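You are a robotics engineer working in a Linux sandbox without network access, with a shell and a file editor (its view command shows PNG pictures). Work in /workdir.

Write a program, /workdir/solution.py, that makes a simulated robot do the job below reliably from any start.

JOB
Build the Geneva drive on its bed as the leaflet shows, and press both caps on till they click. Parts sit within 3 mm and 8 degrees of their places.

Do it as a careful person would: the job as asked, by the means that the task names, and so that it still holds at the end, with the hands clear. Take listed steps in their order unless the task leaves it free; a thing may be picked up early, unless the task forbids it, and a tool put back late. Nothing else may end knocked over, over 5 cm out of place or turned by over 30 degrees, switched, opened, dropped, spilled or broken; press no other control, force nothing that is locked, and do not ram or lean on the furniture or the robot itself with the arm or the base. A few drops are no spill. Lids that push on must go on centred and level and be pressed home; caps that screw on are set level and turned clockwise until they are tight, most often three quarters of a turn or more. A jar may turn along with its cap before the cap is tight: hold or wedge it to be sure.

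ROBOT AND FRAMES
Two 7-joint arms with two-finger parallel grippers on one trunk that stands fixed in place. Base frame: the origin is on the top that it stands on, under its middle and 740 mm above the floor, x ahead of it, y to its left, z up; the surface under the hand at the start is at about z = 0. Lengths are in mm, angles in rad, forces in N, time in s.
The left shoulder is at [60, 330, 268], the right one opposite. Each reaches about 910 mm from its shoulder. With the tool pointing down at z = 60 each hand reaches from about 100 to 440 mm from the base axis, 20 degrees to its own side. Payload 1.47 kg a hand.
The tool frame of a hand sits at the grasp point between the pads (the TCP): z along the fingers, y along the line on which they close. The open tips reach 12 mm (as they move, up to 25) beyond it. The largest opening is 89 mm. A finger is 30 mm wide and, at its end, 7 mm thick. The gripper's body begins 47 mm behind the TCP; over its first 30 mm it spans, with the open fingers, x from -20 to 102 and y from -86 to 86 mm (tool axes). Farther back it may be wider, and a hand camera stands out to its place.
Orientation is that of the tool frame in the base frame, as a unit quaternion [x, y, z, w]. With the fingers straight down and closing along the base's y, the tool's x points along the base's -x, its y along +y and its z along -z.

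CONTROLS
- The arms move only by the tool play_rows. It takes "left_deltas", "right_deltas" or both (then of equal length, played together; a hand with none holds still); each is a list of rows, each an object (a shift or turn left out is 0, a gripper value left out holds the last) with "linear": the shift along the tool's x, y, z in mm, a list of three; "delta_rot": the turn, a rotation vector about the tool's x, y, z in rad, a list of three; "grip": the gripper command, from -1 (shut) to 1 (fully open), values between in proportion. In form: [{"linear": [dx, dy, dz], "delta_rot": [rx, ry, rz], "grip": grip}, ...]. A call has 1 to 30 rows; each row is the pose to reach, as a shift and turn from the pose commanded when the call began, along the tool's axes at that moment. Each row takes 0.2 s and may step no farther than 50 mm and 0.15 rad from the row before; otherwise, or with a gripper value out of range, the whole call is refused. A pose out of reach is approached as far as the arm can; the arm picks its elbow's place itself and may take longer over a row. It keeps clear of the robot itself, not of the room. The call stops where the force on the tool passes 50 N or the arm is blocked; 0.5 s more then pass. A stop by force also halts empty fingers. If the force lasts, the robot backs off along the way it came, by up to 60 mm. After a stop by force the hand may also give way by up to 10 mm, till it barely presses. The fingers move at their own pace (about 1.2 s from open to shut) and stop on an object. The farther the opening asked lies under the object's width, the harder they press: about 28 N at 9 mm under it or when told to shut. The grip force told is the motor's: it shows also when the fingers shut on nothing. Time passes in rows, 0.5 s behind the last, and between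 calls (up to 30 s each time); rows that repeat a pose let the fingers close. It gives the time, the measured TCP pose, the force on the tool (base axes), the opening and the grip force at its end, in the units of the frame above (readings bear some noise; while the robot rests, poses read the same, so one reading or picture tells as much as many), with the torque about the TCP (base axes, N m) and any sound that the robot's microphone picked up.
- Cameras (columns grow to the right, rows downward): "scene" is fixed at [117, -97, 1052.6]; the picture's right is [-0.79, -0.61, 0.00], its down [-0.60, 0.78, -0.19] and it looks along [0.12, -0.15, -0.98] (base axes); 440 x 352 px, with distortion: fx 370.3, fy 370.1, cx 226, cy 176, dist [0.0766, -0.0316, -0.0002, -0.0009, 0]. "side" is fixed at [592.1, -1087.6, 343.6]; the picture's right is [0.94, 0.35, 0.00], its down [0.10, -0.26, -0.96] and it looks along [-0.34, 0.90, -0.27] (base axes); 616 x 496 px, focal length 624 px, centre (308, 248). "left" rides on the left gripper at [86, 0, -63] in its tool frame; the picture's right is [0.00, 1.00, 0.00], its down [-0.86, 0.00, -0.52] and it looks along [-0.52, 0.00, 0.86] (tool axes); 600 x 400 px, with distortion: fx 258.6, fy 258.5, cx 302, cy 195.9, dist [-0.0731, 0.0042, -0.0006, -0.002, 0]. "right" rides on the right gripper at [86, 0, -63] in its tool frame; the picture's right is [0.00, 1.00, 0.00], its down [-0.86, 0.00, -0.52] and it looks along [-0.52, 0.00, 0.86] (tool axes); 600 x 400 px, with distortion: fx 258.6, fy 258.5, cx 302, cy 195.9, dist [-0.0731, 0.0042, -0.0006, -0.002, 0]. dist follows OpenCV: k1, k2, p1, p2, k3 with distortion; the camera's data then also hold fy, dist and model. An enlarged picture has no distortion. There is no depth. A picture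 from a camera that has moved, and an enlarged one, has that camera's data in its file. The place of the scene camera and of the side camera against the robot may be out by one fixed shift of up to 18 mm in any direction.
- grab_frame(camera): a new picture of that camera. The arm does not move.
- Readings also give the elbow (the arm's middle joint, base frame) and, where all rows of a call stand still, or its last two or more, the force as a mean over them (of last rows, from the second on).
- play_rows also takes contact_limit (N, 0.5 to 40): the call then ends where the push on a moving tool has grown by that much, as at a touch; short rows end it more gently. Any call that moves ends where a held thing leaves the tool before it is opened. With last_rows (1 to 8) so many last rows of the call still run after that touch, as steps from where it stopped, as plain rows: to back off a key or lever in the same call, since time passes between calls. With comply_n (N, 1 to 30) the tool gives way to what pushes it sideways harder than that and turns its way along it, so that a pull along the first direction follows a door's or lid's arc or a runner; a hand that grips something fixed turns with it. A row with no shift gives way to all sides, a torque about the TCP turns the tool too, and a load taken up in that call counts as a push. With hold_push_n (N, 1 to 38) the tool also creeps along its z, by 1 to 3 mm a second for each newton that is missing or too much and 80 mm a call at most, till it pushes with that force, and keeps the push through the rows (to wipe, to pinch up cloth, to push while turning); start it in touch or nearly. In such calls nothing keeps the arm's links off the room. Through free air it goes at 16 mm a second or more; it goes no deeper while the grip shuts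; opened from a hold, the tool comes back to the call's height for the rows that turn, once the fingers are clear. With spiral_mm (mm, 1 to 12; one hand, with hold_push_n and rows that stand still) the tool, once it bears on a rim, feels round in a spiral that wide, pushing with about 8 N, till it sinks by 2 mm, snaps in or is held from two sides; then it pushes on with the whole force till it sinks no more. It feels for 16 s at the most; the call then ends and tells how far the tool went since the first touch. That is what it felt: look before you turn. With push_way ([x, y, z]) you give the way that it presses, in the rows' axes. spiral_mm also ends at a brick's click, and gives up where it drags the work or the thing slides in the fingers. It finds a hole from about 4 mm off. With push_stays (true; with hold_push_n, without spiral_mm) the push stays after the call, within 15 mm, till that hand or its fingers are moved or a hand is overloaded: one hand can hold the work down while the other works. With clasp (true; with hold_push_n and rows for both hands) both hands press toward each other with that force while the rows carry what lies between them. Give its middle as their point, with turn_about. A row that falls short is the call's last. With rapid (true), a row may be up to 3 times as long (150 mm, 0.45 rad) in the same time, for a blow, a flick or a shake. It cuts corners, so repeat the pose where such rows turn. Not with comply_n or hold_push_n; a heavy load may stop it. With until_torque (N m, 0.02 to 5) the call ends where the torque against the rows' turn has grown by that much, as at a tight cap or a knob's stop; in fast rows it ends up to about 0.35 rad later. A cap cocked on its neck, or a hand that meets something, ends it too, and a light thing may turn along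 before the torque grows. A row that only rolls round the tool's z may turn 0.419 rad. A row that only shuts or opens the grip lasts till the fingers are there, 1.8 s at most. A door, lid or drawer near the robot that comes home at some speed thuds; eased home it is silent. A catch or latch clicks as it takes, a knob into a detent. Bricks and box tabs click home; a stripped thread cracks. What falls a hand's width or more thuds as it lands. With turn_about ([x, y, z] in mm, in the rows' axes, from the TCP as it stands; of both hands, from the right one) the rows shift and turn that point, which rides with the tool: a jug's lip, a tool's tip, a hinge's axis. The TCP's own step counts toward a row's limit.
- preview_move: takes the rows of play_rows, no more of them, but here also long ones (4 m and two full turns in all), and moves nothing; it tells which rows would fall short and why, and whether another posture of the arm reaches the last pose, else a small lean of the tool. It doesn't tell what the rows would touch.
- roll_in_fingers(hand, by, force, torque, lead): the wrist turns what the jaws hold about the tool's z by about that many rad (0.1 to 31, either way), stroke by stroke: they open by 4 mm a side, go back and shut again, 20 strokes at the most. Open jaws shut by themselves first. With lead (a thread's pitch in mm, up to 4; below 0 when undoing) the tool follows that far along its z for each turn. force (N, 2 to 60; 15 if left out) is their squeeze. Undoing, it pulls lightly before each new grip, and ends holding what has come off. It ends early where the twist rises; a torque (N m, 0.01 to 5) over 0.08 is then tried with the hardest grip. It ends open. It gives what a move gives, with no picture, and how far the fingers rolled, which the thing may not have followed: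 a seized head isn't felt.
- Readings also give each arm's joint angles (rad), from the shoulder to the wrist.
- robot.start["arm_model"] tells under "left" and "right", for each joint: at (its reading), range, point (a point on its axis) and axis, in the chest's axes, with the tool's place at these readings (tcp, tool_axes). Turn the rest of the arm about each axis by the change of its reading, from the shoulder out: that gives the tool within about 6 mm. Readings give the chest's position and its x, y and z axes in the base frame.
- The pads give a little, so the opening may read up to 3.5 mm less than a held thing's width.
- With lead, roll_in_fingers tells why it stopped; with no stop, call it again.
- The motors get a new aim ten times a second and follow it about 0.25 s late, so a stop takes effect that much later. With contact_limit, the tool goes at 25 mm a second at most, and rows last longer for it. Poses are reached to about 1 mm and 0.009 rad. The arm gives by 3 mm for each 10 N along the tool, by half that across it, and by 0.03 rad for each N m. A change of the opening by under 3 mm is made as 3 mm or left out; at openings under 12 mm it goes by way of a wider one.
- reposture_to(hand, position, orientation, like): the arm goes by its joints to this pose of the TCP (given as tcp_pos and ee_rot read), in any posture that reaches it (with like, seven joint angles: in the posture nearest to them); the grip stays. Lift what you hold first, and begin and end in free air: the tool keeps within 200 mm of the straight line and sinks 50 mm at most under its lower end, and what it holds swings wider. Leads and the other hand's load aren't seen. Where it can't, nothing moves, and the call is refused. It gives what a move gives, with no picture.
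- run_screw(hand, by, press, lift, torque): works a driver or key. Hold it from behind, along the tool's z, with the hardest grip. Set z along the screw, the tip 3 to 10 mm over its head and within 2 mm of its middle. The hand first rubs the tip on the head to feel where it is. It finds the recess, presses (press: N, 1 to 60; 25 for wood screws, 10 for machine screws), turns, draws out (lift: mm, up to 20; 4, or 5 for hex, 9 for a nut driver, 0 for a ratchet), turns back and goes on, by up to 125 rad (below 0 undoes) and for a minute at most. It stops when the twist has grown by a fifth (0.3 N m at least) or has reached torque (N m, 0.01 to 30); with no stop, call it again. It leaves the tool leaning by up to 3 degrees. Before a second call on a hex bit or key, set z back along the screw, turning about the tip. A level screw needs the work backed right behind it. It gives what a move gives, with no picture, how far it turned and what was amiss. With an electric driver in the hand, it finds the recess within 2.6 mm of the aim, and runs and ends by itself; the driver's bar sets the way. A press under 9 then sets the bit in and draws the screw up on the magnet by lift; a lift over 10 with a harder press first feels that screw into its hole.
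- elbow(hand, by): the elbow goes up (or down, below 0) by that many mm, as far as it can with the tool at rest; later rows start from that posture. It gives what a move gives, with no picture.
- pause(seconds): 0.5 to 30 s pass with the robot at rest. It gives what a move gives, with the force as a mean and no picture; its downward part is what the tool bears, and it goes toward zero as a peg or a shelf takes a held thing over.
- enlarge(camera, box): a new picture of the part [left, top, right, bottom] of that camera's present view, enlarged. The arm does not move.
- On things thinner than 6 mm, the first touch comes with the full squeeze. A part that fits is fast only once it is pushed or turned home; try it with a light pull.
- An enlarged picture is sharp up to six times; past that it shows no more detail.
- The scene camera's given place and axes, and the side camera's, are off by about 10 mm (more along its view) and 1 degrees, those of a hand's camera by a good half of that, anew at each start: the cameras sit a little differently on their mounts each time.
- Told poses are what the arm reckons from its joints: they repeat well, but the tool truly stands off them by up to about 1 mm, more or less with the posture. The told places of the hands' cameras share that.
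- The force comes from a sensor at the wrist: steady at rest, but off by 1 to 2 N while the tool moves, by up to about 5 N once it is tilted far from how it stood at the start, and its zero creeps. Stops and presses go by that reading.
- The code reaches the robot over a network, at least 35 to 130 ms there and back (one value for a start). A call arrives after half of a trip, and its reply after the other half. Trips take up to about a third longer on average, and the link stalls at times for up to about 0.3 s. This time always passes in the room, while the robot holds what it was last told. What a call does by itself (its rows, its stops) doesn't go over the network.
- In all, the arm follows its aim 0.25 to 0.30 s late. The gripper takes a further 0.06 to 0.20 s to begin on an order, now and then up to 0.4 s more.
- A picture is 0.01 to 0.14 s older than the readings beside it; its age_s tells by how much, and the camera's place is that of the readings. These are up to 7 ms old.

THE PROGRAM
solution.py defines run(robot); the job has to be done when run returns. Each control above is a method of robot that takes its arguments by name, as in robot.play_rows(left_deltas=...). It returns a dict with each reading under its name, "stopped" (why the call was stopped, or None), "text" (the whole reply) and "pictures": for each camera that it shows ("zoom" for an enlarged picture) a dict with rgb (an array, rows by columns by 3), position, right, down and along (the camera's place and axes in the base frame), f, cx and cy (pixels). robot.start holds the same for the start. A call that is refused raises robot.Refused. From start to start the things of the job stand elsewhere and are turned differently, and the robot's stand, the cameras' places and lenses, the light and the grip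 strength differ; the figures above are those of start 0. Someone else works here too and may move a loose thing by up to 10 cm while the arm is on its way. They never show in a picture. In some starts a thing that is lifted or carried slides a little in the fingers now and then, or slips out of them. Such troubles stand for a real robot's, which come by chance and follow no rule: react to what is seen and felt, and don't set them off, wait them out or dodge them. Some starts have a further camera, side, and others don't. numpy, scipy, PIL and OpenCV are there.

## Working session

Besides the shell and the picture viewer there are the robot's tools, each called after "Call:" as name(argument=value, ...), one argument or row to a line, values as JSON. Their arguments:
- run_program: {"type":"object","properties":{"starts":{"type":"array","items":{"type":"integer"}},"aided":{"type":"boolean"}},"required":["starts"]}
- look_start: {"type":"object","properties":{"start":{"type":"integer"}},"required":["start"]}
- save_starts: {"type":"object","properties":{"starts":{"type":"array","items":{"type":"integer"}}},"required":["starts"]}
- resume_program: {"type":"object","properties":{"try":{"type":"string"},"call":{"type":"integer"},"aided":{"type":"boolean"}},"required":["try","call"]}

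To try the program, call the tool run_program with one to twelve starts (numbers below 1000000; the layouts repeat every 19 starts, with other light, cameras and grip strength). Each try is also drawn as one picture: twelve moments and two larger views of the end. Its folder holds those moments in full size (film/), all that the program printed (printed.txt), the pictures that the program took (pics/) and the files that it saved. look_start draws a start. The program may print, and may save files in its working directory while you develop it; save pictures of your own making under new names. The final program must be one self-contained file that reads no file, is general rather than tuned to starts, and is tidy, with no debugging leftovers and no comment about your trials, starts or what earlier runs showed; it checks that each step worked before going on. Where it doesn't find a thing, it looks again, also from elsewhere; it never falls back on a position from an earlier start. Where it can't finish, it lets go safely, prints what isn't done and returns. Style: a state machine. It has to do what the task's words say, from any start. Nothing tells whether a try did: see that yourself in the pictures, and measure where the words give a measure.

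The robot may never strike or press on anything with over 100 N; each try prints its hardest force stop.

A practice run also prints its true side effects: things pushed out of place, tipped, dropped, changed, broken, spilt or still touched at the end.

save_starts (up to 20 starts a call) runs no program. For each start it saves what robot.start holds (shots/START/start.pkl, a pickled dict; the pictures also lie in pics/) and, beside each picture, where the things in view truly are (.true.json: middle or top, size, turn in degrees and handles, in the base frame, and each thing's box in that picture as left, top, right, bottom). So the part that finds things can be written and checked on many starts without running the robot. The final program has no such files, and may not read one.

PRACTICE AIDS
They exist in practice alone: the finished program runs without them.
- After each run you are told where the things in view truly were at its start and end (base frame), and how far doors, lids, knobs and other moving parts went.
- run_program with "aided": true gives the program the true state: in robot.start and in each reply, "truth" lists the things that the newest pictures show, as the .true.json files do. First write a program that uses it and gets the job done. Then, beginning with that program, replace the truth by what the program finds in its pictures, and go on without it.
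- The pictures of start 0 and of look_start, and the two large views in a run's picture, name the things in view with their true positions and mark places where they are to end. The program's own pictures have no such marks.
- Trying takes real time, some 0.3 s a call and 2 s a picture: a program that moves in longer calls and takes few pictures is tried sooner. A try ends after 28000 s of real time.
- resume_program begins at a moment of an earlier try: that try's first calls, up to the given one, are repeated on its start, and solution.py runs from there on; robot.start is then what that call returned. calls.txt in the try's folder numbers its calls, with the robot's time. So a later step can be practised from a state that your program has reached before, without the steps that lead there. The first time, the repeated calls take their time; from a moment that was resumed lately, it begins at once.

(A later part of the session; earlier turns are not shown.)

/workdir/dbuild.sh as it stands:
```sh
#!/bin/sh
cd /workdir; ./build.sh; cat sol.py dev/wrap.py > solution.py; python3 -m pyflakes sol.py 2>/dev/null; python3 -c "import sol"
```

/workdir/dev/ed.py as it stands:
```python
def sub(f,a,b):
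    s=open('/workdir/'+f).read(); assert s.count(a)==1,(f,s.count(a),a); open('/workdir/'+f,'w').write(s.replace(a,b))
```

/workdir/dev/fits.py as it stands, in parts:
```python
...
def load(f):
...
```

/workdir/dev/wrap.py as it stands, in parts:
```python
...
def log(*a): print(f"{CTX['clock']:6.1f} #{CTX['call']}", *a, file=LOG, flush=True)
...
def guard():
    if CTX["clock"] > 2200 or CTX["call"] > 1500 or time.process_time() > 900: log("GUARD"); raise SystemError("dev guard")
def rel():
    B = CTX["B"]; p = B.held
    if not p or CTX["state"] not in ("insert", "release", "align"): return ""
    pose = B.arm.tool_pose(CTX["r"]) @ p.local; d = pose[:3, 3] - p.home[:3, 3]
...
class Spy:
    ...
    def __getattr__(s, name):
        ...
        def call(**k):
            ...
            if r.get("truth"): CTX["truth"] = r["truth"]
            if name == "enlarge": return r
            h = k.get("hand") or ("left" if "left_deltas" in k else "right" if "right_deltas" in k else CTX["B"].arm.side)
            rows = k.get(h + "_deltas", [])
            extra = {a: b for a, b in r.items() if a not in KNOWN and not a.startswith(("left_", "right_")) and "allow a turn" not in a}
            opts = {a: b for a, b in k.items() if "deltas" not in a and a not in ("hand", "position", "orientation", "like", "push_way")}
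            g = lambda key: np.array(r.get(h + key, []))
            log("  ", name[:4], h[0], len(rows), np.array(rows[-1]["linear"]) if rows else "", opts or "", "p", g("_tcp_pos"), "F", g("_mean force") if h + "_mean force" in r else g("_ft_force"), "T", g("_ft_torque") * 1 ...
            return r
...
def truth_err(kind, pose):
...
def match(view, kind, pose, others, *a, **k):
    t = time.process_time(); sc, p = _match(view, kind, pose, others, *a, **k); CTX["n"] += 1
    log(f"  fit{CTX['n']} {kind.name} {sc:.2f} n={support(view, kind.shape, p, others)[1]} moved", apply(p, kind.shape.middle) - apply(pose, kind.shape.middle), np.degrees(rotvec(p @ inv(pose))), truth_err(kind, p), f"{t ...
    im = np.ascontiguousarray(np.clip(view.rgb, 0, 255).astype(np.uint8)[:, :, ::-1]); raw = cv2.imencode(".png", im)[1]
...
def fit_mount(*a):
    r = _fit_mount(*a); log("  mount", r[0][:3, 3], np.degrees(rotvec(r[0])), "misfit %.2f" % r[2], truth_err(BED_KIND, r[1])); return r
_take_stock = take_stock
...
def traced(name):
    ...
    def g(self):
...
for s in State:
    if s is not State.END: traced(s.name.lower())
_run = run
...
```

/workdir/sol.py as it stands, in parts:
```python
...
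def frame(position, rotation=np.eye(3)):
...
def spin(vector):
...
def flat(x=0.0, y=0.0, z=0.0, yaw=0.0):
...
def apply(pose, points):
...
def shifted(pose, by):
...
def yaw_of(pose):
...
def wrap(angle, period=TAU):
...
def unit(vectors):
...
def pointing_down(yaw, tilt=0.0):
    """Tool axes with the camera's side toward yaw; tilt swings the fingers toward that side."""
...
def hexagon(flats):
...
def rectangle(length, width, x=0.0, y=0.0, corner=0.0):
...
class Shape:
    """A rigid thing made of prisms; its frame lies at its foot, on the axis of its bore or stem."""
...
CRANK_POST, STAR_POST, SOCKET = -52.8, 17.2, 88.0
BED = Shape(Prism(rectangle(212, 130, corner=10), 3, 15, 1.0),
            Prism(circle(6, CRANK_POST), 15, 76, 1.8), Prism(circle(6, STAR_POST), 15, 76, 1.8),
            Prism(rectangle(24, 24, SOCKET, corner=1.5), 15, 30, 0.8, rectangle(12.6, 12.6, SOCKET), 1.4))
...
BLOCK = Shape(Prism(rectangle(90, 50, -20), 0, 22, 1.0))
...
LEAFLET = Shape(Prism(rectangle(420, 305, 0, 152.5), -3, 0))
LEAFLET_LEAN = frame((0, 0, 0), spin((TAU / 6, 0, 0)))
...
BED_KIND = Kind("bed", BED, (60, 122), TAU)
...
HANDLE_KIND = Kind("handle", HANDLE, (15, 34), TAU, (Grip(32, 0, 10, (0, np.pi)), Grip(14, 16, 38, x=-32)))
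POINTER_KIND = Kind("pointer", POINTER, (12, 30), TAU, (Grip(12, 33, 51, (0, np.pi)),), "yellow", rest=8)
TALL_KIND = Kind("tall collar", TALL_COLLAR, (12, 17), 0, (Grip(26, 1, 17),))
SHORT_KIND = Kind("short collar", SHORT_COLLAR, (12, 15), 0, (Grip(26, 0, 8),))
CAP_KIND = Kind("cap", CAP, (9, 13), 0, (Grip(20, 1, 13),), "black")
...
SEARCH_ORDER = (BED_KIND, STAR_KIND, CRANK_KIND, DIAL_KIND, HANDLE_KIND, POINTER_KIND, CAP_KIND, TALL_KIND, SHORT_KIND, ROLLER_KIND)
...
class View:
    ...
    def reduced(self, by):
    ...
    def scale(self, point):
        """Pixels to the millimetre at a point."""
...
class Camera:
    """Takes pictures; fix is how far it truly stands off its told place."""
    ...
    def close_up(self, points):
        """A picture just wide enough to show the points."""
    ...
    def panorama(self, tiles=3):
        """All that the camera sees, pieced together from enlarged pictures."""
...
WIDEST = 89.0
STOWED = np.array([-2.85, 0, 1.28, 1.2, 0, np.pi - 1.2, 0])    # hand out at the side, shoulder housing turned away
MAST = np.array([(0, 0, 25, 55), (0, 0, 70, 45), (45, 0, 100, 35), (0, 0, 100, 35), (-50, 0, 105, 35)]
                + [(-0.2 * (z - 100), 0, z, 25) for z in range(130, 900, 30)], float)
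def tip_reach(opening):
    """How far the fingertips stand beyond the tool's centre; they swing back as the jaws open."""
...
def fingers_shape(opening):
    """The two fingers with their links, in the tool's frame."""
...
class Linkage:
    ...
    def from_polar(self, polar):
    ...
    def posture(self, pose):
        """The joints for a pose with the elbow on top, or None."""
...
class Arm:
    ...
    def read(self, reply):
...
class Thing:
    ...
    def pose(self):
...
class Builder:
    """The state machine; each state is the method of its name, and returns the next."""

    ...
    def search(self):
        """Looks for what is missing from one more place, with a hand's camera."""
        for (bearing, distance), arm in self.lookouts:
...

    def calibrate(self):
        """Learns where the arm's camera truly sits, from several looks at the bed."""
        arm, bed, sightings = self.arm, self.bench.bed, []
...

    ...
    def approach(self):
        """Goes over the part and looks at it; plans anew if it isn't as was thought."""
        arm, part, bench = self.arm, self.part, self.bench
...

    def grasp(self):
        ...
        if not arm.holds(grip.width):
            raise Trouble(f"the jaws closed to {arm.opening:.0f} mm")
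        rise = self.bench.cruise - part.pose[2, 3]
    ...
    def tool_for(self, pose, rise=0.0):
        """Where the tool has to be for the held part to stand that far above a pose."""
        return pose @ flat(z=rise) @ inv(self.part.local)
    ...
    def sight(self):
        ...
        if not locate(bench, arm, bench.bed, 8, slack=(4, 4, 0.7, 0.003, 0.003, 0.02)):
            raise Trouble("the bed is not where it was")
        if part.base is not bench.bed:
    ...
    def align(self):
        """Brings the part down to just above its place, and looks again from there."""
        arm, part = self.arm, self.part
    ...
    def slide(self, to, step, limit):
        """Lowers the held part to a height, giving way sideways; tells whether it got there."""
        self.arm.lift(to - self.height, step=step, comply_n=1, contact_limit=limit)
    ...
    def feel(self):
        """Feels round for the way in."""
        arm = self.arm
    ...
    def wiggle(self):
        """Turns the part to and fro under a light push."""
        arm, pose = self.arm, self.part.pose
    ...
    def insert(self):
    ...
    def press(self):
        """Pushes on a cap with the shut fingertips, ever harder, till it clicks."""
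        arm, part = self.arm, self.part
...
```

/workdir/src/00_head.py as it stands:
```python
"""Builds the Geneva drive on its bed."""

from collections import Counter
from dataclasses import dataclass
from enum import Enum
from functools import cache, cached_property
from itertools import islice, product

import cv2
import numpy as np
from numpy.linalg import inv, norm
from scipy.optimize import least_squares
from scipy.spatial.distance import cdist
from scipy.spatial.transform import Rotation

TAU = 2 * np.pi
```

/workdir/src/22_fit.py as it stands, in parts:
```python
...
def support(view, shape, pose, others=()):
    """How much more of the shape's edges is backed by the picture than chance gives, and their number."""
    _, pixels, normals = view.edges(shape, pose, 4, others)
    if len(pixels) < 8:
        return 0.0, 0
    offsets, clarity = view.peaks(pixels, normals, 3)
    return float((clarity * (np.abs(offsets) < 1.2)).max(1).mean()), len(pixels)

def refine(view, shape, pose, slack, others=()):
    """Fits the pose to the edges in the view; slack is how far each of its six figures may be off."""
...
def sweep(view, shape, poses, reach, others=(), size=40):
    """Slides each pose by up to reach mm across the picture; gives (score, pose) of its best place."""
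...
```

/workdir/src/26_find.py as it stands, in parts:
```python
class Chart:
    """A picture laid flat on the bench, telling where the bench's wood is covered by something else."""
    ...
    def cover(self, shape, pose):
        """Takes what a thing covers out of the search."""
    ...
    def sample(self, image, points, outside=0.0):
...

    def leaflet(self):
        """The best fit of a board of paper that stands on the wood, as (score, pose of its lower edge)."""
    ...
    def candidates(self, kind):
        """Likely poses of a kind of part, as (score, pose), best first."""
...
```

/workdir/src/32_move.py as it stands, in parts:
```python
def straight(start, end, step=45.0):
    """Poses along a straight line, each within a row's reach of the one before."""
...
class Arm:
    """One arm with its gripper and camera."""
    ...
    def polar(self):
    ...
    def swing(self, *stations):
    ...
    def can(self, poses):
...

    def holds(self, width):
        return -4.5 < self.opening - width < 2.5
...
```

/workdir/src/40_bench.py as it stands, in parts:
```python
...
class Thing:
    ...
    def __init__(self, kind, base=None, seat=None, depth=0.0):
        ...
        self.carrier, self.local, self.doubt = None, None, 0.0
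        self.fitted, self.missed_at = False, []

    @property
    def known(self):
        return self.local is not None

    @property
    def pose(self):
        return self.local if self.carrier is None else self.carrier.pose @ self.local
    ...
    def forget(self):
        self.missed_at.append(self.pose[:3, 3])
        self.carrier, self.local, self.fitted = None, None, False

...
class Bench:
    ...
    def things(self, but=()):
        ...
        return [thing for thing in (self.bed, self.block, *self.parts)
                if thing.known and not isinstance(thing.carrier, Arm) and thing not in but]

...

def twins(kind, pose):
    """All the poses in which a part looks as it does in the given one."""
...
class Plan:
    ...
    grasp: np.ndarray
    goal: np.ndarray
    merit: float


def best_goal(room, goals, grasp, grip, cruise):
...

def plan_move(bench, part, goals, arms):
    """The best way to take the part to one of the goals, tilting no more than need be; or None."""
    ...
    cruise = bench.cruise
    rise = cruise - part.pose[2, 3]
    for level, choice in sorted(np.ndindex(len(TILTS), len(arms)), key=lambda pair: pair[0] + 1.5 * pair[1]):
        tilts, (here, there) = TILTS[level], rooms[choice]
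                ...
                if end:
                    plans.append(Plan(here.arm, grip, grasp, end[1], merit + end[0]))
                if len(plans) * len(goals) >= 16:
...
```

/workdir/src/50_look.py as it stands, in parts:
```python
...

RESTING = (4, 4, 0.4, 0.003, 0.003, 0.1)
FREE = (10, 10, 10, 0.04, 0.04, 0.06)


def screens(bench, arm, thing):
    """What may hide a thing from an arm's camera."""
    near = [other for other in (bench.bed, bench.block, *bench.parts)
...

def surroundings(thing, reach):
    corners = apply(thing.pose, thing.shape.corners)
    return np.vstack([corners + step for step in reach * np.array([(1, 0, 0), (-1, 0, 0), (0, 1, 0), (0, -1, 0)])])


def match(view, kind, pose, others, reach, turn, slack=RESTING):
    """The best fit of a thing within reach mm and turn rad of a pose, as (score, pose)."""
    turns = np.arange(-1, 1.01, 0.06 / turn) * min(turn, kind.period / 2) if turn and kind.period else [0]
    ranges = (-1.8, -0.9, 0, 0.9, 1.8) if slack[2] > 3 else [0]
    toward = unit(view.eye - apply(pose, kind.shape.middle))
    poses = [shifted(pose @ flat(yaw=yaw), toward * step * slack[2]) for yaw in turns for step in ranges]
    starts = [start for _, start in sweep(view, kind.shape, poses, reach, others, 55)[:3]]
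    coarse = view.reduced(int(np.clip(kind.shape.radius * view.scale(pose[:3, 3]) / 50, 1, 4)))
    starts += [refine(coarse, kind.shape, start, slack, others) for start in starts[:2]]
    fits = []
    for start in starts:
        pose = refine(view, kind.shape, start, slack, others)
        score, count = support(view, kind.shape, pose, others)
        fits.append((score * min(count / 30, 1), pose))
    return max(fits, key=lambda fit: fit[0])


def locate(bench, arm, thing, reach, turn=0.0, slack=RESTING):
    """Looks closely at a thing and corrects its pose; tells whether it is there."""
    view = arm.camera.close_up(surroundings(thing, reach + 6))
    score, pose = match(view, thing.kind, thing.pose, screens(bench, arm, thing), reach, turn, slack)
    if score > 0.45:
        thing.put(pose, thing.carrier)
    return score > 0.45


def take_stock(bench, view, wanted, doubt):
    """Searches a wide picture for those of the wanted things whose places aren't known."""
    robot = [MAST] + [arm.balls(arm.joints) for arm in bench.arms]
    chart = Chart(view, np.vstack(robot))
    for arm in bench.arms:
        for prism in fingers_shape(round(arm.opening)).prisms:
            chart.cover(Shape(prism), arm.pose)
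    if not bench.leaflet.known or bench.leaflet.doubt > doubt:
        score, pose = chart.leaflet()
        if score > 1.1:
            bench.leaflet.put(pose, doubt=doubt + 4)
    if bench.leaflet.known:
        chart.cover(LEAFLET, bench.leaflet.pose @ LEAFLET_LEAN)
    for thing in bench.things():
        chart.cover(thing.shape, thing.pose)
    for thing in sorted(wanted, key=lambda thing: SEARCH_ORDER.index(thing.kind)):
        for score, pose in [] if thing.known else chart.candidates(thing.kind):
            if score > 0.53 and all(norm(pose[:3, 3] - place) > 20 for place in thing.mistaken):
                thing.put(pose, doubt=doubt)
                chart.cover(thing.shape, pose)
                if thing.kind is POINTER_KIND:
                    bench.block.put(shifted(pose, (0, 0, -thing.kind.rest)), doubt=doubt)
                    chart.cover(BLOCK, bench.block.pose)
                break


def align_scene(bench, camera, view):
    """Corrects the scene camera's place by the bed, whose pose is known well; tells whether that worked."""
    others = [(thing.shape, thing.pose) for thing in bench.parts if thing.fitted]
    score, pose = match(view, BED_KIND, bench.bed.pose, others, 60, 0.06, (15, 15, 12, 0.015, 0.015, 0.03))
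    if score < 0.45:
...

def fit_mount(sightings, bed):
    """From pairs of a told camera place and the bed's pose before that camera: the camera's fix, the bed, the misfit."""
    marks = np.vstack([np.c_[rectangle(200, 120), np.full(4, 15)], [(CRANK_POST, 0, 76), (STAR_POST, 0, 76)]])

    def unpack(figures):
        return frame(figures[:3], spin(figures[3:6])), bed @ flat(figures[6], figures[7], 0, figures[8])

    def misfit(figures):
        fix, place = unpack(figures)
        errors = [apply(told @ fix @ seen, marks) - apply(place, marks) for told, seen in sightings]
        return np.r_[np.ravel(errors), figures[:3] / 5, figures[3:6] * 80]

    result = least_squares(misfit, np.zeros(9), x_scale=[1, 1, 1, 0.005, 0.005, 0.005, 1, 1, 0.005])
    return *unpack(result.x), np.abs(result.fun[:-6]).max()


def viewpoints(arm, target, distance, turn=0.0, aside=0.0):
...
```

```bash
cd /workdir; cat dev/fits.py dev/refit.py
```

```text
from util import *
import sol, glob
KINDS = {k.name: k for k in SEARCH_ORDER}
def load(f):
    d = pickle.load(open(f, 'rb')); rgb = cv2.imdecode(d['raw'], 1)[:, :, ::-1]
    d['view'] = sol.View(rgb, d['cam'], d['f'], d['centre']); d['K'] = KINDS[d['kind']]
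    d['screens'] = [(fingers_shape(round(d['opening'])) if n == 'FINGERS' else getattr(sol, n), at) for n, at in d['others']]
    return d
from fits import *
n = 0; t = time.time(); R = []
for f in sorted(glob.glob(sys.argv[1])):
    d = load(f)
    if d['state'] not in sys.argv[2].split(','): continue
    old = support(d['view'], d['K'].shape, d['pose'], d['screens'])[0]
    sc, p = match(d['view'], d['K'], d['start'], d['screens'], *d['args'], **d['kw']); n += 1; R.append(sc)
    if abs(sc - old) > 0.04 or sc < 0.6: print(f[5:], d['kind'], '%.2f -> %.2f' % (old, sc), apply(p, d['K'].shape.middle) - apply(d['pose'], d['K'].shape.middle), np.degrees(rotvec(p @ inv(d['start']))))
print(n, np.mean(R), (time.time() - t) / n)
```

```bash
cd /workdir; cat > /tmp/e3.py <<'E'
import sys; sys.path.insert(0,'/workdir/dev')
from ed import sub
s=open('/workdir/src/50_look.py').read()
a=s.index('def match('); b=s.index('def locate(')
s=s[:a]+'''def match(view, kind, pose, others, reach, turn, slack=RESTING):
    """The best fit of a thing within reach mm and turn rad of a pose, as (score, pose)."""
    shape, turn = kind.shape, min(turn, kind.period / 2)
    turns = np.linspace(-turn, turn, 2 * round(turn / 0.06) + 1) if turn > 0.03 else [0]

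    def fitted(start):
        end = refine(view, shape, start, slack, others)
        return support(view, shape, end, others), end

    ranges = (-1.8, -0.9, 0, 0.9, 1.8) if slack[2] > 3 else [0]
    toward = unit(view.eye - apply(pose, shape.middle))
    poses = [shifted(pose @ flat(yaw=yaw), toward * step * slack[2]) for yaw in turns for step in ranges]
    starts = [start for _, start in sweep(view, shape, poses, reach, others, 55)[:3]]
    coarse = view.reduced(int(np.clip(shape.radius * view.scale(pose[:3, 3]) / 50, 1, 4)))
    starts += [refine(coarse, shape, start, slack, others) for start in starts[:2]]
    best = max(map(fitted, [pose, *starts]), key=itemgetter(0))
    if len(turns) > 1 and kind is not BED_KIND:
        centred = frame(best[1][:3, 3], pose[:3, :3])
        turned = [centred @ flat(yaw=yaw) for yaw in np.arange(-turn, turn, 0.03)]
        turned.sort(key=lambda start: -support(coarse, shape, start, others))
        best = max([best, *map(fitted, turned[:2])], key=itemgetter(0))
    return best


'''+s[b:]
open('/workdir/src/50_look.py','w').write(s)
sub('src/00_head.py','from itertools import islice, product\n','from itertools import islice, product\nfrom operator import itemgetter\n')
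sub('src/22_fit.py','''    """How much more of the shape's edges is backed by the picture than chance gives, and their number."""''','''    """The share of the shape's edges that the picture backs; less if few of them are in view."""''')
sub('src/22_fit.py','''        return 0.0, 0
''','''        return 0.0
''')
sub('src/22_fit.py','''.max(1).mean()), len(pixels)''','''.max(1).sum() / max(len(pixels), 30))''')
sub('dev/wrap.py',''' n={support(view, kind.shape, p, others)[1]}''','')
sub('dev/refit.py',''', d['screens'])[0]''',''', d['screens'])''')
E
python3 /tmp/e3.py; ./build.sh; cat > dev/yawt.py <<'E'
from fits import *
rng=np.random.default_rng(0); t=time.time(); n=0
for f in sorted(glob.glob('runs/01[56]_*/fit*.pkl')):
    if 'start2/' in f: continue
    d=load(f)
    if d['kind'] not in ('crank wheel','handle','dial','star wheel') or d['state'] not in ('carry','align','check') or len(d['args'])>1 and d['args'][0]==5: continue
    o=[]
    for yaw in (0,0.17,-0.33):
        sc,p=match(d['view'],d['K'],d['pose']@flat(yaw=yaw),d['screens'],2,0.5,slack=(0.4,0.4,0.3,0.003,0.003,0.05)); n+=1
        o.append((sc,np.degrees(wrap(yaw_of(p)-yaw_of(d['pose']),d['K'].period))))
    if max(abs(x[1]) for x in o)>1: print(f[5:],d['kind'],d['state'],np.array(o).ravel())
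print(n,(time.time()-t)/n)
E
python3 dev/yawt.py
```

```text
016_start7/fit049.pkl crank wheel align [ 0.67 -4.91  0.7   9.88  0.71  9.88]
016_start7/fit052.pkl crank wheel carry [0.76 9.8  0.76 9.79 0.76 9.8 ]
90 0.6588538726170857
```

```bash
cd /workdir; cat > src/45_pilot.py <<'E'


# ------------------------------------------------------------------ moving about


class Trouble(Exception):
    """A step didn't work."""


def viewpoints(arm, target, distance, turn=0.0, aside=0.0):
    """Tool poses from which the camera has a point ahead of it (or that far aside), the most upright first."""
    bearing = arm.linkage.polar(frame(target))[0]
    for (tilt, share), change in product(((0, 1), (0, 0.6), (0.4, 0.6), (0.8, 0.4), (1.1, 0.2)), (1, 1.25, 0.8, 1.5)):
        axes = pointing_down(bearing + share * turn, tilt)
        yield frame(target - axes @ apply(arm.mount, (aside, 0, distance * change)), axes)


class Pilot:
    """Takes one arm at a time over the bench, with the other one folded away."""

    def __init__(self, bench):
        self.bench = bench

    def stow(self, arm):
        """Folds an arm away at its own side."""
        if arm.stowed:
            return
        if not (self.bench.leaflet.known and self.travel(arm, arm.rest, WIDEST)):
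            high = arm.polar()
            high[1:3] = min(high[1], 520), 420
            arm.play(arm.swing(high, arm.linkage.polar(arm.rest)), WIDEST)
        arm.repose(arm.rest, STOWED)
        arm.stowed = True

    def travel(self, arm, goal, opening=None):
        """Takes an arm to a pose; tells whether there is a clear way to it."""
        if arm.stowed:
            self.stow(self.bench.other(arm))
            arm.repose(arm.rest, arm.linkage.posture(arm.rest))
            arm.stowed = False
        for poses in islice(self.bench.room(arm).routes(goal, opening or arm.opening, self.bench.held), 12):
            if arm.can(poses):
                if not arm.play(poses, opening):
                    raise Trouble(arm.reply["stopped"] or "the arm fell short")
                arm.raise_elbow()
                return True
        arm.barred.append(goal)
        return False

    def go(self, arm, goal, opening=None):
        if not self.travel(arm, goal, opening):
            raise Trouble("there is no clear way")

    def descend(self, arm, poses):
        """Takes a hand down among the things, feeling for whatever may be in its way."""
        if not arm.can(poses):
            arm.barred.append(poses[-1])
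            raise Trouble("the arm can't get down there")
        if not arm.play(poses, contact_limit=5):
            raise Trouble(arm.reply["stopped"] or "the arm fell short")

    def rise(self, arm):
        """Takes a hand up above the things: straight up if it holds one, else back along its fingers."""
        held = self.bench.held
        by = self.bench.cruise - (held.pose[2, 3] if held else arm.pose[2, 3] - 25)
        if by > 0:
            arm.play(straight(arm.pose, shifted(arm.pose, (0, 0, by)), 8) if held else ascent(arm.pose, max(by, 19)))

    def face(self, arm, target, *manner):
        """Brings an arm's camera to look at a point; tells whether there is a place to do so from."""
        room = self.bench.room(arm)
        poses = (pose for pose in viewpoints(arm, target, *manner)
                 if pose[2, 3] > self.bench.cruise + 30 and room.gap(pose, WIDEST) > 15 and room.reaches(pose, 12))
        return any(self.travel(arm, pose, WIDEST) for pose in islice(poses, 3))
E
cat > /tmp/e4.py <<'E'
import sys; sys.path.insert(0,'/workdir/dev')
from ed import sub
s=open('/workdir/src/50_look.py').read()
s=s[:s.index('def take_stock(')]+'''def take_stock(bench, view, wanted, doubt):
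    """Searches a wide picture for the wanted things, and for loose ones that are no longer where they were."""
    robot = [MAST] + [arm.balls(arm.joints) for arm in bench.arms]
    chart = Chart(view, np.vstack(robot))
    for arm in bench.arms:
        for prism in fingers_shape(round(arm.opening)).prisms:
            chart.cover(Shape(prism), arm.pose)
    if not bench.leaflet.known or bench.leaflet.doubt > doubt + 4:
        score, pose = chart.leaflet()
        if score > 1.1:
            bench.leaflet.put(pose, doubt=doubt + 4)
    if bench.leaflet.known:
        chart.cover(LEAFLET, bench.leaflet.pose @ LEAFLET_LEAN)
    for thing in bench.things():
        if thing in wanted and chart.is_bare(thing.shape, thing.pose):
            thing.forget()
        else:
            chart.cover(thing.shape, thing.pose)
    for thing in sorted(wanted, key=lambda thing: SEARCH_ORDER.index(thing.kind)):
        for score, pose in [] if thing.known else chart.candidates(thing.kind):
            if score > 0.53 and sum(norm(pose[:3, 3] - place) < 15 for place in thing.missed_at) < 2:
                thing.put(pose, doubt=doubt)
                chart.cover(thing.shape, pose)
                if thing.kind is POINTER_KIND:
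                    bench.block.put(shifted(pose, (0, 0, -thing.kind.rest)), doubt=doubt)
                    chart.cover(BLOCK, bench.block.pose)
                break


'''+s[s.index('def align_scene('):s.index('def fit_mount(')]+'''def fit_mount(sightings, bed):
    """From pairs of a told camera place and the bed's pose before that camera: the camera's fix, the bed's pose, each misfit."""
    marks = np.vstack([np.c_[rectangle(200, 120), np.full(4, 15)], [(CRANK_POST, 0, 76), (STAR_POST, 0, 76)]])
    trust = np.r_[np.full(3, 0.2), np.full(3, 80), np.array([1, 1, 100]) / (0.7 + bed.doubt)]

    def unpack(figures):
        return frame(figures[:3], spin(figures[3:6])), bed.pose @ flat(figures[6], figures[7], 0, figures[8])

    def errors(figures):
        fix, place = unpack(figures)
        return np.array([apply(told @ fix @ seen, marks) - apply(place, marks) for told, seen in sightings])

    best = least_squares(lambda figures: np.r_[errors(figures).ravel(), figures * trust], np.zeros(9),
                         x_scale=[1, 1, 1, 0.005, 0.005, 0.005, 1, 1, 0.005]).x
    return *unpack(best), np.abs(errors(best)).max((1, 2))
'''
s=s.replace('''FREE = (10, 10, 10, 0.04, 0.04, 0.06)
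''','''FREE = (10, 10, 10, 0.04, 0.04, 0.06)
IN_HAND = (0.7, 0.7, 2, 0.01, 0.01, 0.02)
ON_POST = (0.4, 0.4, 0.3, 0.003, 0.003, 0.05)
SLIDING = (0.4, 0.4, 2, 0.005, 0.005, 0.05)
''').replace('''RESTING = (4,''','''# How far a thing's x, y, z and its turns about these may be off when it is looked at.
RESTING = (4,''')
open('/workdir/src/50_look.py','w').write(s)
sub('src/26_find.py','''    def leaflet(self):''','''    def is_bare(self, shape, pose):
        """Whether the picture shows plain wood where a thing is thought to be."""
        return self.sample(self.odd, apply(pose, shape.cloud), outside=1.0).mean() < 0.25

    def leaflet(self):''')
sub('src/40_bench.py','''        self.fitted, self.missed_at = False, []
''','''        self.fitted, self.last_place, self.missed_at = False, None, []
''')
sub('src/40_bench.py','''        self.missed_at.append(self.pose[:3, 3])
''','''        self.last_place = self.pose[:3, 3]
''')
sub('src/40_bench.py','''    @property
    def main_arm(self):''','''    @property
    def held(self):
        return next((part for part in self.parts if isinstance(part.carrier, Arm)), None)

    @property
    def main_arm(self):''')
sub('src/40_bench.py','''if thing.known and not isinstance(thing.carrier, Arm) and thing not in but]''','''if thing.known and thing is not self.held and thing not in but]''')
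sub('src/40_bench.py','''def twins(kind, pose):''','''def ascent(tool, rise):
    """The poses from a tool pose to where it is drawn back."""
    low = drawn_back(tool, 18)
    return straight(tool, low, 6) + straight(low, drawn_back(tool, rise), 20)


def twins(kind, pose):''')
sub('src/40_bench.py','''    goal: np.ndarray
    merit: float
''','''    goal: np.ndarray
    merit: float
    final: bool = True      # else the part is only set down where it can be taken anew
''')
sub('src/32_move.py','''    def holds(self, width):''','''    def wait(self, seconds):
        self.read(self.robot.pause(seconds=seconds))

    def holds(self, width):''')
E
python3 /tmp/e4.py
cat > src/60_build.py <<'E'


# ------------------------------------------------------------------ the job

MOST_STEPS = 500
MOST_TROUBLES = 10      # with any one part

State = Enum("State", "SURVEY SEARCH RELOCATE CALIBRATE CHOOSE APPROACH GRASP CARRY ALIGN INSERT TRUE_UP "
                      "RELEASE PRESS CHECK SET_DOWN INSPECT RECOVER FINISH")


class Builder:
    """The state machine; each state is the method of its name, and returns the next."""

    def __init__(self, robot):
        self.robot = robot
        self.arms = [Arm(robot, "right"), Arm(robot, "left")]
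        self.scene, self.scene_aligned = Camera(robot, "scene"), False
        self.bench = Bench(self.arms)
        self.pilot = Pilot(self.bench)
        self.arm = self.part = self.plan = self.lookouts = None
        self.troubles = Counter()

    def run(self):
        state = State.SURVEY
        for _ in range(MOST_STEPS):
            if state is State.FINISH or self.troubles[self.part] > MOST_TROUBLES:
                break
            state = self.step(state)
        self.step(State.FINISH)
        missing = [part.kind.name for part in self.bench.parts if not part.fitted]
        print("Not fitted: " + ", ".join(missing) if missing else "The Geneva drive is built.")

    def step(self, state):
        try:
            return getattr(self, state.name.lower())()
        except (Trouble, self.robot.Refused) as trouble:
            print(f"{state.name} ({self.part.kind.name if self.part else 'bed'}): {trouble}")
            self.troubles[self.part] += 1
            return State.RECOVER

    # ---- finding things

    def sought(self):
        """The things to look for: the bed until a camera has been trued by it, then the loose parts."""
        if not (self.bench.bed.known and any(arm.calibrated for arm in self.arms)):
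            return [self.bench.bed]
        return [part for part in self.bench.parts if part.carrier is None]

    def found(self):
        """Whether enough is known to go on: everything at first, later the part that is due."""
        return self.bench.bed.known and all(thing.known for thing in ([self.part] if self.part else self.sought()))

    def survey(self):
        """Looks over the bench with the scene camera."""
        for arm in self.arms:
            self.pilot.stow(arm)
        view, bed = self.scene.panorama(), self.bench.bed
        if not self.scene_aligned and bed.known and not bed.doubt:
            self.scene_aligned = align_scene(self.bench, self.scene, view)
        take_stock(self.bench, view, self.sought(), 4 if self.scene_aligned else 35)
        arms = sorted(self.arms, key=lambda arm: not arm.calibrated)
        self.lookouts = product(arms, ((0.5, 600), (0, 330), (1.2, 330), (-0.7, 400), (1.9, 250)))
        return State.CHOOSE if self.found() else State.SEARCH

    def search(self):
        """Looks for what is missing from one more place, with a hand's camera."""
        for self.arm, (bearing, distance) in self.lookouts:
            linkage = self.arm.linkage
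            target = linkage.from_polar(np.r_[-bearing * np.sign(linkage.shoulder[1]), distance, np.zeros(5)])[:3, 3]
            if self.pilot.face(self.arm, target, 520):
                take_stock(self.bench, self.arm.camera.panorama(2), self.sought(), 4 if self.arm.calibrated else 25)
                return State.CHOOSE if self.found() else State.SEARCH
        if self.part is None and self.bench.bed.known:
            return State.CHOOSE
        self.troubles[self.part] += 4
        raise Trouble("it is nowhere to be seen")

    def relocate(self):
        """Looks round the place where the part was last."""
        arm, part = self.arm, self.part
        place = part.pose[:3, 3] if part.known else part.last_place
        if place is not None and self.pilot.face(arm, place * (1, 1, 0), 330):
            take_stock(self.bench, arm.camera.panorama(2), self.sought(), 2 if arm.calibrated else 25)
        return State.CHOOSE if part.known else State.SURVEY

    def calibrate(self):
        """Learns where the arm's camera truly sits, from several looks at the bed."""
        arm, bench, sightings = self.arm, self.bench, []
        bed, guess, reach = bench.bed, bench.bed.pose, 25 + bench.bed.doubt
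        for manner in ((420, 0, 0), (230, -1.4, 0), (260, 0, 100), (260, 0, -100), (230, 1.4, 0)):
            if self.pilot.face(arm, apply(guess, BED.middle), *manner):
                view = arm.camera.close_up(surroundings(BED, guess, reach - 10))
                score, pose = match(view, BED_KIND, guess, screens(bench, arm, bed), reach, 0.06, FREE)
                if score > 0.45:
                    sightings.append((view.pose @ inv(arm.camera.fix), inv(view.pose) @ pose))
                    guess, reach = flat(*pose[:2, 3], 0, yaw_of(pose)), 35
        while len(sightings) >= (3 if bed.doubt else 2):
            fix, place, misfits = fit_mount(sightings, bed)
            if misfits.max() < 2:
                arm.camera.fix, arm.calibrated = fix, True
                bed.put(place)
                return State.CHOOSE if self.part else State.SURVEY
            del sightings[misfits.argmax()]
        bed.missed_at.append(bed.pose[:3, 3])
        if bed.doubt:
            bed.forget()
        raise Trouble("the bed isn't seen well enough")

    # ---- taking a part

    def choose(self):
        """Takes up the next step of the leaflet, and plans the grasp for it."""
        bench = self.bench
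        if not any(arm.calibrated for arm in self.arms):
            self.arm = bench.main_arm
            return State.CALIBRATE
        self.part = part = next((part for part in bench.parts if not part.fitted), None)
        if part is None:
            return State.INSPECT
        if not part.known:
            return State.SURVEY
        if self.arm.twisted:
            self.pilot.stow(self.arm)
        arms = sorted(self.arms, key=lambda arm: (not arm.calibrated, arm is not self.arm))
        self.plan = plan_move(bench, part, twins(part.kind, part.nominal if part.threaded else part.home), arms)
        if self.plan is None and not part.threaded:
            self.plan = plan_move(bench, part, bench.free_places(part), arms, final=False)
        if self.plan is None:
            raise Trouble("there is no way to take it")
        self.arm = self.plan.arm
        return State.APPROACH if self.arm.calibrated else State.CALIBRATE

    def grasping(self):
        """The tool's pose on the part, and how far it has to rise from there."""
        return self.part.pose @ self.plan.grasp, max(self.bench.cruise - self.part.pose[2, 3], 19)

    def miss(self):
        self.part.missed_at.append(self.part.pose[:3, 3])
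        self.part.forget()
        raise Trouble("it is not where it was")

    def approach(self):
        """Goes over the part and looks at it; plans anew if it isn't as was thought."""
        arm, part, bench = self.arm, self.part, self.bench
        self.pilot.go(arm, drawn_back(*self.grasping()), WIDEST)
        before, reach = part.pose, 14 + part.doubt
        view, others = arm.camera.close_up(surroundings(part.shape, before, reach + 6)), screens(bench, arm, part)
        rivals = [other for other in bench.parts
                  if other is part or {other.kind, part.kind} == {SHORT_KIND, TALL_KIND} and not other.fitted]
        fits = {rival: match(view, rival.kind, before, others, reach, np.pi if part.doubt else 0.12) for rival in rivals}
        found = max(fits, key=lambda rival: fits[rival][0])
        score, pose = fits[found]
        if score < 0.45:
            self.miss()
        if found is not part:
            part.local, part.doubt = found.local, found.doubt
            found.put(pose)
            return State.CHOOSE
        turn = wrap(yaw_of(pose) - yaw_of(before), part.kind.period or 1e-9)
        part.put(pose @ flat(yaw=yaw_of(before) + turn - yaw_of(pose)), part.carrier)
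        if part.kind is POINTER_KIND and abs(pose[2, 3] - part.kind.rest) < 3:
            bench.block.put(shifted(pose, (0, 0, -part.kind.rest)))
        return State.GRASP if norm(part.middle - apply(before, part.shape.middle)) < 8 and abs(turn) < 0.12 else State.CHOOSE

    def grasp(self):
        arm, part, grip = self.arm, self.part, self.plan.grip
        tool, rise = self.grasping()
        arm.play(straight(arm.pose, drawn_back(tool, rise)), grip.width + PLAY)
        self.pilot.descend(arm, ascent(tool, rise)[-2::-1] + [tool])
        if not locate(self.bench, arm, part, 6):
            self.miss()
        arm.move(frame(self.grasping()[0][:3, 3], arm.pose[:3, :3]), 3)
        arm.grip(grip.width - 10)
        if not arm.holds(grip.width):
            raise Trouble(f"the jaws closed to {arm.opening:.0f} mm")
        threaded, arm.clicked = part.threaded, False
        part.put(part.pose, arm)
        part.local[1, 3] -= apply(part.local, (grip.x, 0, grip.low))[1]
        if threaded:
            return State.INSERT
        if not arm.play(ascent(arm.pose, rise)) and arm.reply["stopped"]:
            raise Trouble(arm.reply["stopped"])
        return State.CARRY if self.plan.final else State.SET_DOWN

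    # ---- fitting it

    def tool_for(self, pose, rise=0.0):
        """Where the tool has to be for the held part to stand that far above a pose."""
        return pose @ flat(z=rise) @ inv(self.part.local)

    def goal(self):
        """The part's home, turned the way that is nearest to the plan."""
        home, period = self.part.home, self.part.kind.period
        turn = yaw_of(self.plan.goal) - yaw_of(home)
        return home @ flat(yaw=turn - (wrap(turn, period) if period else 0))

    def sight_held(self):
        """Looks how the part lies in the fingers."""
        if not self.arm.holds(self.plan.grip.width):
            raise Trouble("it is not in the hand")
        locate(self.bench, self.arm, self.part, 5, slack=IN_HAND)

    def sight_base(self, turn):
        """Looks at the bed and at what the part goes onto; that may have turned by up to turn."""
        arm, bench, base = self.arm, self.bench, self.part.base
        if not (locate(bench, arm, bench.bed, 8) or locate(bench, arm, bench.bed, 110, 0.8)):
            raise Trouble("the bed is not where it was")
        if base is not bench.bed:
            locate(bench, arm, base, 2, turn, ON_POST)

    def carry(self):
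        self.pilot.go(self.arm, self.tool_for(self.goal(), self.bench.cruise + 10 - self.part.home[2, 3]))
        self.sight_held()
        self.sight_base(0.5)
        return State.ALIGN

    def align(self):
        """Brings the part down to just above its place, and looks again from there."""
        arm, part = self.arm, self.part
        high = self.tool_for(self.goal(), self.bench.cruise - part.home[2, 3])
        if self.bench.room(arm).gap(self.tool_for(self.goal()), self.plan.grip.width) < -2:
            return State.SET_DOWN
        arm.move(high, 20)
        self.pilot.descend(arm, straight(high, self.tool_for(self.goal(), part.depth + 8), 15))
        self.sight_held()
        self.sight_base(0)
        arm.move(self.tool_for(self.goal(), part.depth + 3), 3, contact_limit=5)
        return State.INSERT

    def slide(self, to, step, limit):
        """Lowers the held part to a height, giving way sideways; tells whether it got there."""
        self.arm.lift(to - self.part.height, step=step, comply_n=1, contact_limit=limit)
        if not self.arm.holds(self.plan.grip.width):
            raise Trouble("it is not in the hand")
        return self.part.height < max(to, 0) + 2

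    def feel(self):
        """Feels round for the way in."""
        arm = self.arm
        arm.play([arm.pose] * 3, hold_push_n=8, spiral_mm=4, push_way=(-arm.pose[2, :3]).tolist())

    def wiggle(self):
        """Turns the part to and fro under a light push."""
        arm, part, axes = self.arm, self.part, self.part.pose[:3, :3]
        for way, turn in product((1, -1), (0.02, 0.04, 0.06, 0.08)):
            if part.height > 2:
                tool = self.tool_for(frame(part.pose[:3, 3], axes) @ flat(yaw=way * turn))
                arm.play([tool] * 3, hold_push_n=4, push_way=(-arm.pose[2, :3]).tolist())

    def insert(self):
        part = self.part
        if part.height > part.depth - 1 and not self.slide(max(part.depth - 9, 1), 1, 14):
            self.feel()
        if part.height > 14:
            self.slide(13, 5, 12)
        self.slide(-3, 1, 5)
        if part.height > 2 and part.kind.period:
            self.wiggle()
        if part.height > 2:
            self.sight_held()
        if part.height > (8 if part.kind is CAP_KIND else 2):
            raise Trouble(f"it stops {part.height:.1f} mm short")
        return State.TRUE_UP if part.kind is HANDLE_KIND and abs(part.askew) > 0.05 else State.RELEASE

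    def true_up(self):
        """Turns the crank back by its handle, going past the mark by the play of the hexagon."""
        part = self.part
        start, turn = part.pose, -part.askew
        yaws = np.r_[np.arange(0, abs(turn) + 0.05, 0.025), abs(turn)] * np.sign(turn)
        self.arm.play([self.tool_for(start @ flat(yaw=yaw)) for yaw in yaws], contact_limit=10)
        part.base.local = part.base.seat @ flat(yaw=part.askew)
        return State.RELEASE

    def let_go(self, pose, carrier=None, doubt=0.0):
        arm, rise = self.arm, self.bench.cruise - pose[2, 3]
        arm.grip(self.plan.grip.width + PLAY)
        self.part.put(pose, carrier, doubt)
        arm.lift(rise, step=15)

    def release(self):
        part = self.part
        if part.kind is CAP_KIND:
            self.let_go(self.goal() @ flat(z=part.height), part.base)
            return State.PRESS
        self.let_go(self.goal(), part.base)
        return State.CHECK

    def press(self):
        """Pushes on a cap with the shut fingertips, ever harder, till it clicks."""
        arm, part = self.arm, self.part
        arm.grip(0)
        axes = pointing_down(yaw_of(arm.pose))
        tool = frame(apply(part.pose, (0, 0, 15)) - axes @ (0, 0, tip_reach(0)), axes)
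        arm.move(shifted(tool, (0, 0, 20)), 15)
        arm.move(shifted(tool, (0, 0, 6)), 7, contact_limit=5)
        arm.move(shifted(tool, (0, 0, -6)), 2, contact_limit=3)
        for push in (10, 20, 30, 38, 38):
            if not arm.clicked:
                arm.play([arm.pose] * 8, hold_push_n=push)
        arm.lift(35, step=15)
        if not arm.clicked:
            raise Trouble("it hasn't clicked")
        part.put(self.goal(), part.base)
        return State.CHECK

    def verify(self):
        """Looks whether the part sits in its place."""
        part = self.part
        part.fitted = False
        if not locate(self.bench, self.arm, part, 3, 0.3 * (part.kind is HANDLE_KIND), SLIDING):
            part.forget()
            raise Trouble("it is not seen in its place")
        if not part.threaded or part.height > 2.5 or part.kind is HANDLE_KIND and abs(part.askew) > 0.1:
            raise Trouble(f"it sits {part.height:.1f} mm high and {np.degrees(part.askew):.0f} degrees off")
        part.local, part.fitted = part.seat @ flat(yaw=yaw_of(part.local)), True

    def check(self):
        self.arm.grip(WIDEST)
        self.sight_base(0.5)
        self.verify()
        return State.CHOOSE

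    def inspect(self):
        """Looks once more at the parts that lie on top."""
        if self.pilot.face(self.arm, self.bench.bed.middle, 230) and locate(self.bench, self.arm, self.bench.bed, 8):
            for self.part in self.bench.parts[5:]:
                self.verify()
        return State.FINISH

    # ---- when something is amiss

    def set_down(self):
        """Stands the held part on a bare patch of the bench."""
        arm, part, bench = self.arm, self.part, self.bench
        end = best_goal(bench.room(arm), bench.free_places(part), inv(part.local), self.plan.grip, bench.cruise)
        if end is None:
            raise Trouble("there is no place to set it down")
        self.pilot.go(arm, self.tool_for(end[1], bench.cruise))
        self.sight_held()
        self.pilot.descend(arm, straight(arm.pose, self.tool_for(end[1], 8), 15))
        arm.lift(-12, step=1.5, contact_limit=3)
        self.let_go(flat(*part.pose[:2, 3], 0, yaw_of(part.pose)))
        return State.CHOOSE

    def recover(self):
        """Gets the hand clear after a step that failed, and goes back as far as need be."""
        arm, part = self.arm, self.part
        if arm is None or arm.stowed or part is None:
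            return State.SURVEY
        arm.wait(1.5)
        if self.bench.held and arm.holds(self.plan.grip.width):
            self.pilot.rise(arm)
            return State.CARRY if self.plan.final and self.troubles[part] % 3 else State.SET_DOWN
        if self.bench.held:
            part.forget()
        if self.plan and arm.opening < self.plan.grip.width + PLAY - 3:
            arm.grip(self.plan.grip.width + PLAY)
        self.pilot.rise(arm)
        return State.CHOOSE if part.known and part.threaded else State.RELOCATE

    def finish(self):
        """Puts down what is still in the hand, and folds both arms away."""
        if self.bench.held:
            self.step(State.SET_DOWN)
        if self.bench.held:
            self.arm.lift(-self.part.pose[2, 3] - 3, step=4, contact_limit=4)
            self.let_go(self.part.pose)
        for arm in self.arms:
            if not arm.stowed:
                self.pilot.rise(arm)
                self.pilot.stow(arm)


def run(robot):
    Builder(robot).run()
E
cat > /tmp/e5.py <<'E'
import sys; sys.path.insert(0,'/workdir/dev')
from ed import sub
sub('src/50_look.py','''def surroundings(thing, reach):
    corners = apply(thing.pose, thing.shape.corners)
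''','''def surroundings(shape, pose, reach):
    corners = apply(pose, shape.corners)
''')
sub('src/50_look.py','surroundings(thing, reach + 6)','surroundings(thing.shape, thing.pose, reach + 6)')
sub('src/40_bench.py','def plan_move(bench, part, goals, arms):','def plan_move(bench, part, goals, arms, final=True):')
sub('src/40_bench.py','merit + end[0]))','merit + end[0], final))')
sub('src/40_bench.py','''    final: bool = True      #''','''    final: bool     #''')
sub('src/40_bench.py','''    rise = cruise - part.pose[2, 3]
''','''    rise = max(cruise - part.pose[2, 3], 19)
''')
sub('dev/wrap.py','''p = B.held
''','''p = B.bench.held
''')
sub('dev/wrap.py','''"misfit %.2f" % r[2]''','''"misfit", r[2]''')
sub('dev/wrap.py','''    if s is not State.END: traced(s.name.lower())''','''    traced(s.name.lower())''')
sub('dev/wrap.py','''            if name == "enlarge": return r
''','''            if name == "enlarge": return r
            if name == "preview_move":
                if "fall short" in r["text"]: log("   PREV", r["text"][r["text"].find("("):][:150])
                return r
''')
sub('dev/wrap.py','''"o", g("_opening"),''','''"o", g("_opening"), f"q5 {g('_joint angles')[4]:.1f}" if abs(g("_joint angles")[4]) > 0.6 else "",''')
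sub('dev/wrap.py','''truth_err(kind, p), f"{time''','''truth_err(kind, p), f"{time''')
sub('dev/wrap.py','''CTX["clock"] > 2200 or CTX["call"] > 1500 or time.process_time() > 900''','''CTX["clock"] > 2500 or CTX["call"] > 2000 or time.process_time() > 1200''')
sub('dev/wrap.py','''def take_stock(bench, view, wanted, doubt):
    _take_stock(bench, view, wanted, doubt);''','''def take_stock(bench, view, wanted, doubt):
    old = {t: t.local for t in wanted}; _take_stock(bench, view, wanted, doubt); wanted = [t for t in wanted if t.local is None or t.local is not old[t]];''')
E
python3 /tmp/e5.py; ./dbuild.sh
```

```text
(no output)
```

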